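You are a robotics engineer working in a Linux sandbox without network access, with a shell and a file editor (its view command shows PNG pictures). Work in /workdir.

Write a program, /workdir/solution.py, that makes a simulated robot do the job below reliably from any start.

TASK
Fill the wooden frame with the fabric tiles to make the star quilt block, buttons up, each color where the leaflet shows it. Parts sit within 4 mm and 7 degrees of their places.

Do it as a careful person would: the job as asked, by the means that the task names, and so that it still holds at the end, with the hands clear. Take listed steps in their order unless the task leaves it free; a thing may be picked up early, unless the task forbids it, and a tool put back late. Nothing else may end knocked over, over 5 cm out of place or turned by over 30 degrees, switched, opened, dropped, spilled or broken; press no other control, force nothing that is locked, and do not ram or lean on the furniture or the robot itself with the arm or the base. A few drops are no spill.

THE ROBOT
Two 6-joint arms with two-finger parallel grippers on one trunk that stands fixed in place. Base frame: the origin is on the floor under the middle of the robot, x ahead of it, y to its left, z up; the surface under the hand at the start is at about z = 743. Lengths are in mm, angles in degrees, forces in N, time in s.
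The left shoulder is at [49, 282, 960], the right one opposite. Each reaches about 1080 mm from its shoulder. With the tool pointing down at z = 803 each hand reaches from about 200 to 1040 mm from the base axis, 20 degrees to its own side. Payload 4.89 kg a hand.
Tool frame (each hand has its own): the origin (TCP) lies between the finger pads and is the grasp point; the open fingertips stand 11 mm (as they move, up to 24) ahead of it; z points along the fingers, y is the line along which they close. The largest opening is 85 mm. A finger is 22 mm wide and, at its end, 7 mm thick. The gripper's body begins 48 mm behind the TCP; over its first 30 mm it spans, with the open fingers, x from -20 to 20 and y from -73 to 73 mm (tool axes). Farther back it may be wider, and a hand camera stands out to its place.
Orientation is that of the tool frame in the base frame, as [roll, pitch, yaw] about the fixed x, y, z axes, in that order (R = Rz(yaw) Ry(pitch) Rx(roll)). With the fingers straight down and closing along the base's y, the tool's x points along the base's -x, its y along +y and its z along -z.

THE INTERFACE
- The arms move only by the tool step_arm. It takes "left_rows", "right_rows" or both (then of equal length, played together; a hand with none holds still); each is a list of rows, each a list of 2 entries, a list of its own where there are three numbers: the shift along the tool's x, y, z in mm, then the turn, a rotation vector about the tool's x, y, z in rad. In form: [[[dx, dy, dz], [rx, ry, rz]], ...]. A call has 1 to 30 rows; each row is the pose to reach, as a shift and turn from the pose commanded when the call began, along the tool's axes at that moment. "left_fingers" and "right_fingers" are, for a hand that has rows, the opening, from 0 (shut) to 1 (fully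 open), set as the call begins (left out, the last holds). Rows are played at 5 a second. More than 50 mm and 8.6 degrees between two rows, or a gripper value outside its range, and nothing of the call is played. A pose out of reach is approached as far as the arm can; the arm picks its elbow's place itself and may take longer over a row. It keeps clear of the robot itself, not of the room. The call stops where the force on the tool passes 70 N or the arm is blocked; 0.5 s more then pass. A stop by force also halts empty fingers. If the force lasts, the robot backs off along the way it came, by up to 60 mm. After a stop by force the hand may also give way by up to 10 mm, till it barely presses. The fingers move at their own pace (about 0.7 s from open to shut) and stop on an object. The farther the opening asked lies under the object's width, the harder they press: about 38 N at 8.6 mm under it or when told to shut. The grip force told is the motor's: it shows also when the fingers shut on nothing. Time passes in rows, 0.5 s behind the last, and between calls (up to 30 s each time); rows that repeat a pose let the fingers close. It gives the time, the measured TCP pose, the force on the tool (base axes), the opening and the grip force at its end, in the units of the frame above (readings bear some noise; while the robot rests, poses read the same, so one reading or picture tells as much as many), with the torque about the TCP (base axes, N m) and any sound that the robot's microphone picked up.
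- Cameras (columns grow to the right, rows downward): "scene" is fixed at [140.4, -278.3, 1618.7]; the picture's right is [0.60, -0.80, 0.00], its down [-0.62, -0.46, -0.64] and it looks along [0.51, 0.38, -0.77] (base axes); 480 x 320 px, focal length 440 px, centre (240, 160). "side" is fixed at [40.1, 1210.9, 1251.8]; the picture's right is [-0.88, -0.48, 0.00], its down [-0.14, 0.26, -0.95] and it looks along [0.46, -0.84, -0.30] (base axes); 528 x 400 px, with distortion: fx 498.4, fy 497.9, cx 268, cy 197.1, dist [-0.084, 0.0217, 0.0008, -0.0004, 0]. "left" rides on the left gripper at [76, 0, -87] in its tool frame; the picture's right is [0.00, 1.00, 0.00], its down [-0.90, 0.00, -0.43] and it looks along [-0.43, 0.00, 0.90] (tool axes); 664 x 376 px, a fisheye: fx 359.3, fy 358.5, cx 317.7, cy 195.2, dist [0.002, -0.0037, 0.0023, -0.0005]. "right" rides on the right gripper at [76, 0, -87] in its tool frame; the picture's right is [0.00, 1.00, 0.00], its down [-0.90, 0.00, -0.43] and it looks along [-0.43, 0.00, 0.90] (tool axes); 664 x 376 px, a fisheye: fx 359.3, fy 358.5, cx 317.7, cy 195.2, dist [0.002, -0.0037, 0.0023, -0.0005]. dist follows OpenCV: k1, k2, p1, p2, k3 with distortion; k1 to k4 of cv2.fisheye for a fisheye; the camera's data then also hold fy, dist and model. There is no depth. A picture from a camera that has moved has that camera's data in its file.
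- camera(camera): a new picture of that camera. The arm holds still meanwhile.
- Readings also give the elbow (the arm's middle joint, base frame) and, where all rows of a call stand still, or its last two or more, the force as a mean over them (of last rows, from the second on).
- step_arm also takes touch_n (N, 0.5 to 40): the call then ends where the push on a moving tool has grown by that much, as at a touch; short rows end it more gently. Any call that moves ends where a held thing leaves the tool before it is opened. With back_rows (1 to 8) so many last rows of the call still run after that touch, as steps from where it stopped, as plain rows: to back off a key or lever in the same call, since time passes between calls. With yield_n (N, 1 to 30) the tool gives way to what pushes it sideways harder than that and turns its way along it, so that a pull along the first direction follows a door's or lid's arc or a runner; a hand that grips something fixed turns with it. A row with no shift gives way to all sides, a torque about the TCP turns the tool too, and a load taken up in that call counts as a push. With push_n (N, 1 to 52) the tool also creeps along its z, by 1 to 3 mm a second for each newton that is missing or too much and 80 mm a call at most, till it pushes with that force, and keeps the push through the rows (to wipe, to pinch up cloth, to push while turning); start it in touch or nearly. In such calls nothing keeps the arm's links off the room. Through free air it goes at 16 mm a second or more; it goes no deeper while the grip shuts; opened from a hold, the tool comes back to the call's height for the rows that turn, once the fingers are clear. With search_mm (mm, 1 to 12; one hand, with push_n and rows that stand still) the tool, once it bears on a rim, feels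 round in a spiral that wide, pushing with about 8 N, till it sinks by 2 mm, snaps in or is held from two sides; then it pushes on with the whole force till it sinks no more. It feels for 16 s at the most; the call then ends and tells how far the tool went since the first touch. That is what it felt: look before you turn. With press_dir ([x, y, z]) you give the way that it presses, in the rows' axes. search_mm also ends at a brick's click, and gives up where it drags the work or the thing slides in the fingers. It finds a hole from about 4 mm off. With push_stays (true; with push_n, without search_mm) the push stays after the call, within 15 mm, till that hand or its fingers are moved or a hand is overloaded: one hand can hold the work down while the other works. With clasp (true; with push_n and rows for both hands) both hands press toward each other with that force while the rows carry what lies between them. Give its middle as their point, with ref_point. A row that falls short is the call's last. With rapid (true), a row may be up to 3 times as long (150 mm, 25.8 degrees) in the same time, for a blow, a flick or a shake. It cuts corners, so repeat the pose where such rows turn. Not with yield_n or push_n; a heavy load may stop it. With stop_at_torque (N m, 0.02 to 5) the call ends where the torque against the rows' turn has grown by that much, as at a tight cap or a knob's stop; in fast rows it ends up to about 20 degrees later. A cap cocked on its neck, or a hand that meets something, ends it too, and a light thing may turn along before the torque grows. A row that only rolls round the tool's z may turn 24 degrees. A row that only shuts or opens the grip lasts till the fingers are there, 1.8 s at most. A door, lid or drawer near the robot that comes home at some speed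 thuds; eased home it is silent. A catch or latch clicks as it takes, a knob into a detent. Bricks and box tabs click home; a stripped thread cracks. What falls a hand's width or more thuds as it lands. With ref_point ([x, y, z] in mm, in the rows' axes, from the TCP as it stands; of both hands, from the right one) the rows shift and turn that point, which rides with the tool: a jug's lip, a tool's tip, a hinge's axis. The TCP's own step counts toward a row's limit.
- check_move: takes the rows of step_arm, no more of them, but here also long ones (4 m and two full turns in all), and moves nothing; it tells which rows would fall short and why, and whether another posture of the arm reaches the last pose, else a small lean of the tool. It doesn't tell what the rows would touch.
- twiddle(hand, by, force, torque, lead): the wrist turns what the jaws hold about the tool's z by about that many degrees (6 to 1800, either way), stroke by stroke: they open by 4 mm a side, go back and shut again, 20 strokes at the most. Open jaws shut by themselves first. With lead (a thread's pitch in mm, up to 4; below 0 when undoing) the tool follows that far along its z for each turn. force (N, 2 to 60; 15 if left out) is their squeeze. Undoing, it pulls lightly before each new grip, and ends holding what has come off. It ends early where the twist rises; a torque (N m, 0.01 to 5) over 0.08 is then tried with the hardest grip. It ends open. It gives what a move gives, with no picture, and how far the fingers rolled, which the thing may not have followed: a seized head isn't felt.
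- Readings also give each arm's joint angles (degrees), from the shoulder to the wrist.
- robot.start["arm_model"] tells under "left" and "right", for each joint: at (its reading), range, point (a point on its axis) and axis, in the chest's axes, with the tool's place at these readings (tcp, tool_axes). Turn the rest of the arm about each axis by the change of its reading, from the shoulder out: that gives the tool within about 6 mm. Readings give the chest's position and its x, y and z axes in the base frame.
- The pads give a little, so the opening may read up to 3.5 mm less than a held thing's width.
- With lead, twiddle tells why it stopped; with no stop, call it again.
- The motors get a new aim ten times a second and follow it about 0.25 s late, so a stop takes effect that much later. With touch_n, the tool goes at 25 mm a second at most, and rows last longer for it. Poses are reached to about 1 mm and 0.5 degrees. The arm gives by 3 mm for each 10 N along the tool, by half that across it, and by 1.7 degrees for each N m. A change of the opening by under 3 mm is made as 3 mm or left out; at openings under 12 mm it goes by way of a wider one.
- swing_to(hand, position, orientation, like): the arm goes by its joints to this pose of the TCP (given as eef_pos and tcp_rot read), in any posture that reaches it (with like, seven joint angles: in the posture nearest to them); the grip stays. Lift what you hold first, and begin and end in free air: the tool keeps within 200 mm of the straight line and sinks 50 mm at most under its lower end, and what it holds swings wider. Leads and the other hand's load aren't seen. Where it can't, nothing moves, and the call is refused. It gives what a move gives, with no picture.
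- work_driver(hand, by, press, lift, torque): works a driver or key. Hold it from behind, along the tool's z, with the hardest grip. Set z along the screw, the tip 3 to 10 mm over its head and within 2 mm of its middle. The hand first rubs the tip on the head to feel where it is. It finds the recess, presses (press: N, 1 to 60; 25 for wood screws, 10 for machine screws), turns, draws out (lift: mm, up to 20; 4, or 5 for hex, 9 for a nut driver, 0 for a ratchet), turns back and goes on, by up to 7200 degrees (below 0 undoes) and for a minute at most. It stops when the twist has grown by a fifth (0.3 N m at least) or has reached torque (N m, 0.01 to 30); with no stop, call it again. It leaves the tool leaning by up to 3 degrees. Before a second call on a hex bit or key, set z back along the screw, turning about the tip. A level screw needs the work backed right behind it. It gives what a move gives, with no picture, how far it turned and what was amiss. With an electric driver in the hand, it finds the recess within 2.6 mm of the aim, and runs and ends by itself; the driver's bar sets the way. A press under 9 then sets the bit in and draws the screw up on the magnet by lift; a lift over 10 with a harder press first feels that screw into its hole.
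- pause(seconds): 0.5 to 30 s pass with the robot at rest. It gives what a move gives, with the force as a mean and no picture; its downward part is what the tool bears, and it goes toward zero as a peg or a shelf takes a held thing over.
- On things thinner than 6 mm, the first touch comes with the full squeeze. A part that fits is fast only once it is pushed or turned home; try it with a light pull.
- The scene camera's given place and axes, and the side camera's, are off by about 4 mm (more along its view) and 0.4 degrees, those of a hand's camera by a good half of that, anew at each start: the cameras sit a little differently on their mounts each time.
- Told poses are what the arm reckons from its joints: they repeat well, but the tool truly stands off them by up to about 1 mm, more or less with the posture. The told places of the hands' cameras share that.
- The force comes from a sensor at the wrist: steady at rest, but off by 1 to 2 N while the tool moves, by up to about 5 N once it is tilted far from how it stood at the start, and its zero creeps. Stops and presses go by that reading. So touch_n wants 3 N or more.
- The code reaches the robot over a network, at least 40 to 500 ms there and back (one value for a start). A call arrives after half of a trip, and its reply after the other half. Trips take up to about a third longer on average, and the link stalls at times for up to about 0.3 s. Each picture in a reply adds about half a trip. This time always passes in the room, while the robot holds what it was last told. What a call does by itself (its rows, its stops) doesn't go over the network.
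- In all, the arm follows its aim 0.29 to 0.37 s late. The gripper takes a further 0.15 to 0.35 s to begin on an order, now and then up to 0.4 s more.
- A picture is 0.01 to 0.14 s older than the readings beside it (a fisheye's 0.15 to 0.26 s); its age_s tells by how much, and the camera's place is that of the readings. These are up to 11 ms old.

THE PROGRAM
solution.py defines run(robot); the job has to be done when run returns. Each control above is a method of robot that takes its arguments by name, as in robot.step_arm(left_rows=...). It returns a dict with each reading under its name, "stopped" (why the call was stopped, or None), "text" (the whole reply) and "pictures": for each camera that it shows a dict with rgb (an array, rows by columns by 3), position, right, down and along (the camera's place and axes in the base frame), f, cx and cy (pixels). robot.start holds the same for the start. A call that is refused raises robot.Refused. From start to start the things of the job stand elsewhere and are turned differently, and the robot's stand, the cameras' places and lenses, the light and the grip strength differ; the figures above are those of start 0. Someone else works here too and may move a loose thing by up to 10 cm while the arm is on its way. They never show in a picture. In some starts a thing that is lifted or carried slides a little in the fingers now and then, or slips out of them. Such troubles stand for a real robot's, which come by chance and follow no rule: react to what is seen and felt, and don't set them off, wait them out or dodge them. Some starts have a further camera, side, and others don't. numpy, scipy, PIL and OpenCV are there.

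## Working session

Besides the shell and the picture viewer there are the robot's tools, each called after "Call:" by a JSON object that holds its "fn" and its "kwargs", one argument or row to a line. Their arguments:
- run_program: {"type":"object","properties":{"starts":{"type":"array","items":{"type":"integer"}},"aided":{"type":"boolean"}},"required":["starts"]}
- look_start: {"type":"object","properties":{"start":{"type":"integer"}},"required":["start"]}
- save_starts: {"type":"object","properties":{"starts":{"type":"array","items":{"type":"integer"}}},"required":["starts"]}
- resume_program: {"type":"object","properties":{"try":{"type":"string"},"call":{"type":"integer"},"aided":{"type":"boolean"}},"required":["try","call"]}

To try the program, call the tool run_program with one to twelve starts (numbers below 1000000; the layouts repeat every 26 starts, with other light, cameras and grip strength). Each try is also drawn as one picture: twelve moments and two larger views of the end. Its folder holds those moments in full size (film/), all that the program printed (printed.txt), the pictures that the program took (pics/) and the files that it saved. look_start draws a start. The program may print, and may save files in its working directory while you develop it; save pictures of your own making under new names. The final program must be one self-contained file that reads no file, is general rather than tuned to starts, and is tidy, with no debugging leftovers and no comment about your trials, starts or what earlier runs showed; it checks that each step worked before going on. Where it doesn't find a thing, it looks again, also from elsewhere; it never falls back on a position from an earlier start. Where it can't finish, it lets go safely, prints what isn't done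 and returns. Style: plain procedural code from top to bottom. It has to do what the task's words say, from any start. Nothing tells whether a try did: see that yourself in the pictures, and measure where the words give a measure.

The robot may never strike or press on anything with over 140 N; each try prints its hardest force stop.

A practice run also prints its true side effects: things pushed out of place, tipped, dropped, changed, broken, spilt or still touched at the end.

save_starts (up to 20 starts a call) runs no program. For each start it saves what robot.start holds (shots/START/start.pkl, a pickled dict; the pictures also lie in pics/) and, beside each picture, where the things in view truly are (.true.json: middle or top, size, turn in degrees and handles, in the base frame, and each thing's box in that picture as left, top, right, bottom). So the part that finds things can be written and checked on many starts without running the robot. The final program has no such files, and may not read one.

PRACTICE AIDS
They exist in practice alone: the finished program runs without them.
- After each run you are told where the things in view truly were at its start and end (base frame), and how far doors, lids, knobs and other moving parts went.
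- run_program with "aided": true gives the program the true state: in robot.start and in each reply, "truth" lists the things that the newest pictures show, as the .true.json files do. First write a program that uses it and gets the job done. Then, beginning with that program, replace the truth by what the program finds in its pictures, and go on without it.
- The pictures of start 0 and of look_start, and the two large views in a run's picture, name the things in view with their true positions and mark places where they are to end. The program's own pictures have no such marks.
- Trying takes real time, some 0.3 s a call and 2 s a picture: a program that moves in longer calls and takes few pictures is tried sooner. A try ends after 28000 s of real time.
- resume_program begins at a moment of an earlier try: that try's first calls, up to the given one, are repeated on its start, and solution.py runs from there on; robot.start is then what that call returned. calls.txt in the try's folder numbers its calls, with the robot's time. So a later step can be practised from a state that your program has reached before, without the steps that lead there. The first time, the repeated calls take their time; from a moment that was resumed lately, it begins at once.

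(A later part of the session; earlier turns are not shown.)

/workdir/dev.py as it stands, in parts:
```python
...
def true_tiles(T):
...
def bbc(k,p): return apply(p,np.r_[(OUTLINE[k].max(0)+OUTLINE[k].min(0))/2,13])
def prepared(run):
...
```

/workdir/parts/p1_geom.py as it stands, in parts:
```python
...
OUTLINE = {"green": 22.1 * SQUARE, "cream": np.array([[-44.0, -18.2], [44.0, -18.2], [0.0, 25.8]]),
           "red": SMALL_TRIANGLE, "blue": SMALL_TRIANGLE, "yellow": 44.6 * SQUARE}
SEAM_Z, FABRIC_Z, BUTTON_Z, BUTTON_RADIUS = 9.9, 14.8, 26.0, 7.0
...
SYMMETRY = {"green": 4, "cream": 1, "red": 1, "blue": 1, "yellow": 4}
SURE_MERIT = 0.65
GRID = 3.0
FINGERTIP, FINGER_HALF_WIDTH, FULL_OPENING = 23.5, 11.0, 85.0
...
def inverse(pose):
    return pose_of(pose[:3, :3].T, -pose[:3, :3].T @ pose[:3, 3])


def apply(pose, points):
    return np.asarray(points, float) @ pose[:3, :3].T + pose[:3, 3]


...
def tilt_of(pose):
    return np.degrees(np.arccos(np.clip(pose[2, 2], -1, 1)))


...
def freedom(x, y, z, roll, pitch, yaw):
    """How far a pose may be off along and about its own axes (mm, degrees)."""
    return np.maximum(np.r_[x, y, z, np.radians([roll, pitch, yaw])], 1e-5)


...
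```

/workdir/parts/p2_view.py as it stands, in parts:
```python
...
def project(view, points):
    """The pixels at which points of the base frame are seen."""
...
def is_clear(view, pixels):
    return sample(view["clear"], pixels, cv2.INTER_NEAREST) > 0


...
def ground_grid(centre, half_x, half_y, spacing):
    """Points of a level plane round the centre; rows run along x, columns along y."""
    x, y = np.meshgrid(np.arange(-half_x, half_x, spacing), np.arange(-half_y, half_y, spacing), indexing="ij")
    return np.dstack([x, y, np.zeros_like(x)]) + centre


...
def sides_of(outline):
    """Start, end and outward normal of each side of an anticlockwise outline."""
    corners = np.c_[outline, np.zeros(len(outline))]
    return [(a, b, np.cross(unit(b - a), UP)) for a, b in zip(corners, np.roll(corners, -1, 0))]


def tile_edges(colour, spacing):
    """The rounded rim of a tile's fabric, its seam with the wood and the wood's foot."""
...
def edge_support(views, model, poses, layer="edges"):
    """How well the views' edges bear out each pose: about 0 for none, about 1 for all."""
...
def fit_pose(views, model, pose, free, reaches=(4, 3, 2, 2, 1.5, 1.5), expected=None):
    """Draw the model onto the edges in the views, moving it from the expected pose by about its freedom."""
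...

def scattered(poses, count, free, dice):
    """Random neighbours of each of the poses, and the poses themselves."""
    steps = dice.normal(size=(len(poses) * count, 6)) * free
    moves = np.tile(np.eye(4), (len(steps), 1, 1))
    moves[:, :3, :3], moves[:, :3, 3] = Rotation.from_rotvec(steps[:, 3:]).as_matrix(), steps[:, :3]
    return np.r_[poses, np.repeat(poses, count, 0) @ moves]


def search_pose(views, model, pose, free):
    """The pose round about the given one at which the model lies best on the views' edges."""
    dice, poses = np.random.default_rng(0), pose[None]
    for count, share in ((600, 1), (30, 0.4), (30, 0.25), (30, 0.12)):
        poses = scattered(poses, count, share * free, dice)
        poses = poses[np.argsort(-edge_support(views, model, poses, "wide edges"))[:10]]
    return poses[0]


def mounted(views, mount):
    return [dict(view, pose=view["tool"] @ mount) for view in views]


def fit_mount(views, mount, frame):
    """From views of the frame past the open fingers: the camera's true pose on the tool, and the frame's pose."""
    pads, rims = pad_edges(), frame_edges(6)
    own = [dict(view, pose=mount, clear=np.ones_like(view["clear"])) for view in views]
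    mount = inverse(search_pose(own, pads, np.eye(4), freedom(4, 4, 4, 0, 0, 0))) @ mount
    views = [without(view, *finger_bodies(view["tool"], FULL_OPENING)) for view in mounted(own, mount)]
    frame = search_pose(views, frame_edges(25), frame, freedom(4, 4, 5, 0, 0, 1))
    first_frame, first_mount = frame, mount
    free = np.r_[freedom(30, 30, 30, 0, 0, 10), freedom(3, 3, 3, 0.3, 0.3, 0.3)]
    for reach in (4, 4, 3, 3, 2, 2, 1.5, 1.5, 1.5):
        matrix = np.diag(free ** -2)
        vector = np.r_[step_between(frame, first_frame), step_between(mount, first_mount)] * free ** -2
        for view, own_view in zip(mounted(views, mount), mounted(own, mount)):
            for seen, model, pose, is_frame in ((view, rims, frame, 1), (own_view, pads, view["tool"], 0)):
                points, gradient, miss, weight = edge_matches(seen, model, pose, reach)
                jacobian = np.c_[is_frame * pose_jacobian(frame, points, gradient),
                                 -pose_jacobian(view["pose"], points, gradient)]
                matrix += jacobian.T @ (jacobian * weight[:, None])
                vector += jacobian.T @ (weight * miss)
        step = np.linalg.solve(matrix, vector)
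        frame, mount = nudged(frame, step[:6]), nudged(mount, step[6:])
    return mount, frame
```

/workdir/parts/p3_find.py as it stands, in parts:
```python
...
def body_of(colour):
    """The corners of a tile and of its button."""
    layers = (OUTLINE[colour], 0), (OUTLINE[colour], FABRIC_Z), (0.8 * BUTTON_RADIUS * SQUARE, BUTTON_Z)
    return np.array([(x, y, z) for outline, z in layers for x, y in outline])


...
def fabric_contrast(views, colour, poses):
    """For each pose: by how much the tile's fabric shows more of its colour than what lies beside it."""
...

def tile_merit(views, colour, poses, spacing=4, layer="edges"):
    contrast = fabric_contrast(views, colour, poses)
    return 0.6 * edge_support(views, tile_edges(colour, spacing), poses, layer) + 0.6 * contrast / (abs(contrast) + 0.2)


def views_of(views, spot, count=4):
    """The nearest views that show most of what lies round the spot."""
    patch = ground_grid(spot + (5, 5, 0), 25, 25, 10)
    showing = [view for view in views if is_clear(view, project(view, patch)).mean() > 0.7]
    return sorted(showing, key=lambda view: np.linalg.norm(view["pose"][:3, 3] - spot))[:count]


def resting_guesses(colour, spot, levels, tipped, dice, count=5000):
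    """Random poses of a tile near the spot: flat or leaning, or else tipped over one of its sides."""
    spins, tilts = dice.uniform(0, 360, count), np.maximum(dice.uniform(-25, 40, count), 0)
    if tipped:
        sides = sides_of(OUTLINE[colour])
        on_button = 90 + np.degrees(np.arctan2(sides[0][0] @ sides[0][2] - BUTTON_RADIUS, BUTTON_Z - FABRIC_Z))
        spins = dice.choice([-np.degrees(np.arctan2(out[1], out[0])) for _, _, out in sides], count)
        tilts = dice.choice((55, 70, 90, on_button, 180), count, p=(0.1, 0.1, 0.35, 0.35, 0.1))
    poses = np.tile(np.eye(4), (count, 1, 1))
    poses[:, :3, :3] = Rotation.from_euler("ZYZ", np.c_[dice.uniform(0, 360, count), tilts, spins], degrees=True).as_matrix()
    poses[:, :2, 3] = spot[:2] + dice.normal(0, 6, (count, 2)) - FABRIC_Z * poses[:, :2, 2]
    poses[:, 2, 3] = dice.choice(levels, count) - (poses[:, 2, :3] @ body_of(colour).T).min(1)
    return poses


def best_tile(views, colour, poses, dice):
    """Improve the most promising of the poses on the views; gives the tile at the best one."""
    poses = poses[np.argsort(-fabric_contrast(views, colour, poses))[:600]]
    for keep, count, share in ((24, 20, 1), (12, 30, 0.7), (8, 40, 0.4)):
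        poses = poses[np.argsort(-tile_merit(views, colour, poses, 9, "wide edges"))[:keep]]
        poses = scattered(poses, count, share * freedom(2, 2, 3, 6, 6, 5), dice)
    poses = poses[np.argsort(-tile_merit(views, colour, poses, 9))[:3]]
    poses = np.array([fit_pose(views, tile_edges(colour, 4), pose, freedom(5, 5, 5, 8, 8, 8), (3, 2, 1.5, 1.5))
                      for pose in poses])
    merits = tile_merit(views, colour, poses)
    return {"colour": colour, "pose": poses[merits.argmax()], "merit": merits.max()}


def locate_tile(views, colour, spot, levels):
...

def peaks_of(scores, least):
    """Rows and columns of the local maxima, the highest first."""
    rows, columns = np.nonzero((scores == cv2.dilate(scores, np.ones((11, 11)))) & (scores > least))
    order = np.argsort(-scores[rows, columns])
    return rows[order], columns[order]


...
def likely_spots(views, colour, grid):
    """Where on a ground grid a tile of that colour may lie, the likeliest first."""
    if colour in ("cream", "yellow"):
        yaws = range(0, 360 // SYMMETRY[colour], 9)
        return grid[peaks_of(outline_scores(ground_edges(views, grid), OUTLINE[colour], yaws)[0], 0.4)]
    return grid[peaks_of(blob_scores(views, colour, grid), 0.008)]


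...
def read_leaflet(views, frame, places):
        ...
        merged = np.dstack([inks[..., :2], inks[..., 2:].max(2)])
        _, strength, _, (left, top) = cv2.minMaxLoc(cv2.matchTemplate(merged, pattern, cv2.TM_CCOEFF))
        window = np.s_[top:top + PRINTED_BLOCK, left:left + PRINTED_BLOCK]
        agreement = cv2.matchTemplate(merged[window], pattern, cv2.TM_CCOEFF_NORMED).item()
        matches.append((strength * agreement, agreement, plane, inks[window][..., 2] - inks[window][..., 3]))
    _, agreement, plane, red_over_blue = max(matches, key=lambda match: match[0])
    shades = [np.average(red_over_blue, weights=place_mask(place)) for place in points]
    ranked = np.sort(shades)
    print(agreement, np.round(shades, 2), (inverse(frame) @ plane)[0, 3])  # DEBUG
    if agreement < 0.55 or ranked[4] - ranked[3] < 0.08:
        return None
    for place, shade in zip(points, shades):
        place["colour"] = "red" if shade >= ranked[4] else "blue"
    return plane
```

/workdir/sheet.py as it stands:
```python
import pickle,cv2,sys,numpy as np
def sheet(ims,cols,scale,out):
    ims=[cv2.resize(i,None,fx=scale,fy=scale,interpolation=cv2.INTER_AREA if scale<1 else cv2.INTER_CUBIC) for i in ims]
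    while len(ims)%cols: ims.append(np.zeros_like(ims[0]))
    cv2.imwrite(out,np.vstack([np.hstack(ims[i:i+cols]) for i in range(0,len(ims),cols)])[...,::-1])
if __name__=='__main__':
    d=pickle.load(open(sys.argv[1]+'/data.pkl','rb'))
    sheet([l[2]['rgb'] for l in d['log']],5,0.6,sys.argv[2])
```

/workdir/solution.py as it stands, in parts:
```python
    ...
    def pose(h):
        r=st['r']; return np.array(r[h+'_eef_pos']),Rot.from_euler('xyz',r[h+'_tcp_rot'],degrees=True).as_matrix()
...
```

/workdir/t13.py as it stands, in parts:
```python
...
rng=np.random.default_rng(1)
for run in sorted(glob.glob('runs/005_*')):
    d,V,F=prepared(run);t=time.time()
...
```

```bash
cd /workdir && python - <<'E'
s=open('parts/p2_view.py').read()
a=s.index('def search_pose');b=s.index('def mounted')
s=s[:a]+'''def search_pose(views, model, pose, free):
    """The pose round about the given one at which the model lies best on the views' edges."""
    poses = pose[None]
    for count, share, keep in ((2000, 1, 40), (20, 0.3, 30), (25, 0.2, 20), (30, 0.12, 10), (30, 0.06, 1)):
        poses = scattered(poses, count, share * free)
        poses = poses[np.argsort(-edge_support(views, model, poses, "wide edges"))[:keep]]
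    return poses[0]


'''+s[b:]
s=s.replace('def scattered(poses, count, free, dice)','def scattered(poses, count, free)').replace('dice.normal','DICE.normal')
s=s.replace('frame, freedom(4, 4, 5, 0, 0, 1))','frame, freedom(8, 8, 8, 0, 0, 1.2))')
open('parts/p2_view.py','w').write(s)

s=open('parts/p3_find.py').read()
a=s.index('def tile_merit');b=s.index('def peaks_of')
s=s[:a]+'''def tile_merit(views, colour, poses, spacing=4, layer="edges"):
    """Edges and colour together: about 0.8 where a tile lies, under LEAST_MERIT where none does."""
    contrast = fabric_contrast(views, colour, poses)
    return 0.7 * edge_support(views, tile_edges(colour, spacing), poses, layer) + 0.4 * contrast / (abs(contrast) + 0.15)


def views_of(views, spot, count=4):
    """The nearest views that show most of what lies round the spot."""
    patch = ground_grid(spot + (5, 5, 0), 25, 25, 10)
    showing = [view for view in views if is_clear(view, project(view, patch)).mean() > 0.7]
    return sorted(showing, key=lambda view: np.linalg.norm(view["pose"][:3, 3] - spot))[:count]


def resting_guesses(colour, spot, levels, least_tilt, most_tilt, count):
    """Random poses of a tile that rests near the spot; from 50 degrees of tilt on, it rests on a side."""
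    spins, tilts = DICE.uniform(0, 360, count), DICE.uniform(least_tilt, most_tilt, count)
    if least_tilt >= TIPPED:
        spins = DICE.choice([-np.degrees(np.arctan2(out[1], out[0])) for _, _, out in sides_of(OUTLINE[colour])], count)
    poses = np.tile(np.eye(4), (count, 1, 1))
    poses[:, :3, :3] = Rotation.from_euler("ZYZ", np.c_[DICE.uniform(0, 360, count), tilts, spins], True).as_matrix()
    middle = np.r_[OUTLINE[colour].mean(0) / 2, FABRIC_Z]
    poses[:, :2, 3] = spot[:2] + DICE.normal(0, 6, (count, 2)) - poses[:, :2, :3] @ middle
    poses[:, 2, 3] = DICE.choice(levels, count) - (poses[:, 2, :3] @ body_of(colour).T).min(1)
    return poses


def best_tile(views, colour, poses):
    """Improve the most promising of the poses on the views; gives the tile at the best one."""
    poses = poses[np.argsort(-fabric_contrast(views, colour, poses))[:2500 if colour == "yellow" else 800]]
    for keep, count, share in ((24, 20, 1), (12, 30, 0.7), (8, 40, 0.4)):
        poses = poses[np.argsort(-tile_merit(views, colour, poses, 9, "wide edges"))[:keep]]
        poses = scattered(poses, count, share * freedom(2, 2, 2, 5, 5, 5))
    poses = poses[np.argsort(-tile_merit(views, colour, poses, 9))[:3]]
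    model, free = tile_edges(colour, 4), freedom(5, 5, 5, 8, 8, 8)
    poses = np.array([fit_pose(views, model, pose, free, (3, 2, 2, 1.5, 1.5)) for pose in poses])
    merits = tile_merit(views, colour, poses)
    return {"colour": colour, "pose": poses[merits.argmax()], "merit": merits.max()}


def locate_tile(views, colour, spot, levels):
    """The tile that best explains the views near the spot: flat if that will do, else leaning or tipped over."""
    best = {"merit": -1}
    for tilts in ((0, 0, 2500), (6, 26, 5000), (24, TIPPED, 8000), (85, 120, 10000), (TIPPED, 180, 15000)):
        tile = best_tile(views, colour, resting_guesses(colour, spot, levels, *tilts))
        best = tile if tile["merit"] > best["merit"] + 0.01 else best
        if best["merit"] > (SURE_MERIT if tilts[1] < TIPPED else LEAST_MERIT + 0.06):
            break
    return best


'''+s[b:]
s=s.replace('    print(agreement, np.round(shades, 2), (inverse(frame) @ plane)[0, 3])  # DEBUG\n','    print("leaflet", round(agreement, 2), np.round(shades, 2), (inverse(frame) @ plane)[0, 3].round())  # DEBUG\n')
open('parts/p3_find.py','w').write(s)
s=open('parts/p1_geom.py').read()
s=s.replace('SURE_MERIT = 0.65\n','LEAST_MERIT, SURE_MERIT = 0.6, 0.8\nTIPPED = 50.0\nDICE = np.random.default_rng(0)\n')
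open('parts/p1_geom.py','w').write(s)
E
cat > t9.py <<'E'
from dev import *
for run in sorted(glob.glob('runs/005_*')):
    d,V,F=prepared(run);V=[v for v in V if v['tag'] in sys.argv[1:]];T=true_tiles(d['truth'])
    grid=ground_grid(F[:3,3]+[-50,0,10.],300,480,3);print(run)
    for k in OUTLINE:
        t=time.time()
        S=likely_spots(V,k,grid);L=apply(inverse(F),S)
        ok=~((L[:,0]>165)&(abs(L[:,1])<230));S=S[ok];o=[]
        for s in S[:3 if k=='yellow' else 6]:
            vs=views_of(V,s)
            if not vs: continue
            tl=locate_tile(vs,k,s,[F[2,3],F[2,3]-10]);c=bbc(k,tl['pose']);tt=min((x for x in T if x[0]==k),key=lambda x:np.linalg.norm(x[1]-c))
            e=np.linalg.norm(tt[1]-c)
            o.append('%d/%d/%d t%d'%(100*tl['merit'],100*edge_support(vs,tile_edges(k,4),tl['pose'][None])[0],100*fabric_contrast(vs,k,tl['pose'][None])[0],tilt_of(tl['pose']))+('[%.1f t%d]'%(e,tt[3]) if e<25 else ''))
        print('  ',k[0],'%.0fs'%(time.time()-t),'|'.join(o))
E
python t9.py frame survey
```

```text
runs/005_start1
   g 5s 76/75/21 t3[1.1 t0]|78/77/22 t0[1.1 t0]|78/81/18 t18[1.1 t19]|68/67/17 t0[0.5 t0]|71/71/17 t0[0.5 t0]|43/53/2 t103
   c 5s 86/87/25 t0[1.3 t0]|89/92/23 t0[1.3 t0]|85/86/26 t1[0.7 t0]|79/78/24 t2[0.3 t0]|54/50/13 t174|47/35/19 t170
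   r 4s 88/84/41 t1[1.0 t0]|75/69/33 t0[1.1 t0]|75/72/23 t4[0.6 t0]|87/83/37 t1[0.8 t0]|55/50/15 t2|50/43/16 t7
   b 4s 84/80/36 t7[0.6 t0]|72/67/24 t5|80/77/27 t0[1.0 t0]|74/73/20 t4|55/54/10 t62|56/59/9 t63
   y 4s 76/88/8 t0[1.1 t0]|35/31/7 t53
runs/005_start15
   g 6s 81/78/27 t0[0.5 t0]|73/72/20 t15[1.2 t15]|72/69/23 t0[0.5 t0]|75/73/21 t0[1.1 t0]|28/35/1 t1|27/34/1 t4
   c 5s 80/75/33 t4[1.0 t0]|87/86/32 t4[0.9 t0]|72/64/32 t36[0.5 t38]|87/86/32 t11[0.8 t12]|43/38/10 t176|42/28/19 t107
   r 4s 73/66/31 t0[0.9 t0]|81/77/31 t4[0.9 t0]|81/77/30 t1[0.9 t0]|77/75/24 t1[0.6 t0]|53/45/17 t122|54/46/18 t161
   b 4s 75/68/31 t27|82/79/31 t2[0.8 t0]|83/79/34 t2[0.6 t0]|83/79/33 t3|50/52/7 t1|53/55/9 t9
   y 3s 77/70/34 t176[2.5 t0]
runs/005_start22
   g 3s 80/73/36 t0[1.1 t0]|77/74/25 t13[1.8 t12]|81/79/26 t0[1.6 t0]|82/80/27 t0[0.9 t0]|11/1/5 t101|10/2/3 t84
   c 5s 89/89/31 t1[1.5 t0]|75/73/22 t1[1.2 t0]|89/89/30 t2[1.1 t0]|82/82/25 t23[0.5 t28]|56/51/15 t172|40/28/16 t99
   r 4s 86/84/32 t1[1.7 t0]|84/85/24 t1[1.0 t0]|77/74/24 t35[0.8 t35]|76/79/16 t4[0.9 t0]|45/40/11 t34|54/42/23 t113
   b 5s 79/71/40 t2|87/83/40 t14[1.1 t15]|78/71/37 t4[5.2 t0]|78/72/31 t2|54/56/9 t0|50/45/13 t6
   y 1s 79/79/22 t0[1.4 t0]
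runs/005_start3
   g 5s 85/84/28 t1[0.5 t0]|77/75/25 t1[1.0 t0]|82/81/24 t0[0.5 t0]|73/69/23 t0[0.4 t0]|34/42/2 t13|32/38/2 t144
   c 4s 90/93/25 t2[0.8 t0]|85/82/32 t2[1.4 t0]|90/90/32 t3[1.8 t0]|86/84/32 t2[1.4 t0]|58/44/30 t65|38/37/7 t173
   r 4s 76/71/30 t16[1.0 t15]|80/77/30 t2[0.6 t0]|91/90/35 t1[1.3 t0]|75/73/23 t90[0.6 t90]|44/40/10 t90|40/38/7 t160
   b 3s 92/88/46 t15|86/83/35 t1[0.6 t0]|86/84/33 t3|85/82/32 t1[1.3 t0]|63/69/9 t2|60/67/7 t0
   y 1s 71/78/11 t9[1.2 t10]
runs/005_start6
   g 4s 77/77/21 t1[1.0 t0]|81/80/24 t0[0.9 t0]|78/77/24 t2[0.6 t0]|78/80/17 t19[0.7 t20]|37/46/2 t98|41/57/0 t102
   c 4s 91/91/34 t1[0.1 t0]|81/77/30 t1[0.8 t0]|86/83/33 t1[0.8 t0]|94/91/47 t11[0.6 t11]|50/39/20 t136|58/46/28 t173
   r 4s 86/83/35 t1[0.9 t0]|83/82/27 t3[1.1 t0]|86/84/34 t1[1.0 t0]|76/74/23 t113[0.5 t114]|52/40/22 t113|42/34/12 t105
   b 3s 84/80/36 t1|84/81/31 t0[1.2 t0]|86/84/31 t1|87/86/30 t0[1.0 t0]|53/56/8 t4|53/59/6 t7
   y 6s 78/85/12 t0[0.9 t0]|22/10/9 t77|27/19/7 t55
runs/005_start7
   g 3s 87/86/31 t0[0.7 t0]|81/79/28 t0[1.2 t0]|81/79/28 t0[1.2 t0]|86/86/28 t0[0.5 t0]|79/76/27 t0[1.1 t0]|32/38/2 t8
   c 5s 79/74/33 t4[0.8 t0]|86/85/30 t2[1.2 t0]|84/81/32 t0[1.3 t0]|90/85/46 t2[2.0 t0]|57/46/24 t148|48/43/12 t131
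   r 4s 90/87/39 t5[1.7 t0]|84/81/31 t1[1.2 t0]|78/74/28 t4[0.8 t0]|85/81/36 t1[0.6 t0]|49/48/9 t55|55/43/27 t117
   b 3s 87/85/35 t0|84/81/35 t0[1.2 t0]|88/85/35 t2[0.7 t0]|84/80/34 t2|56/58/9 t1|40/32/11 t64
   y 4s 79/77/26 t0[2.7 t0]|22/29/0 t153
```

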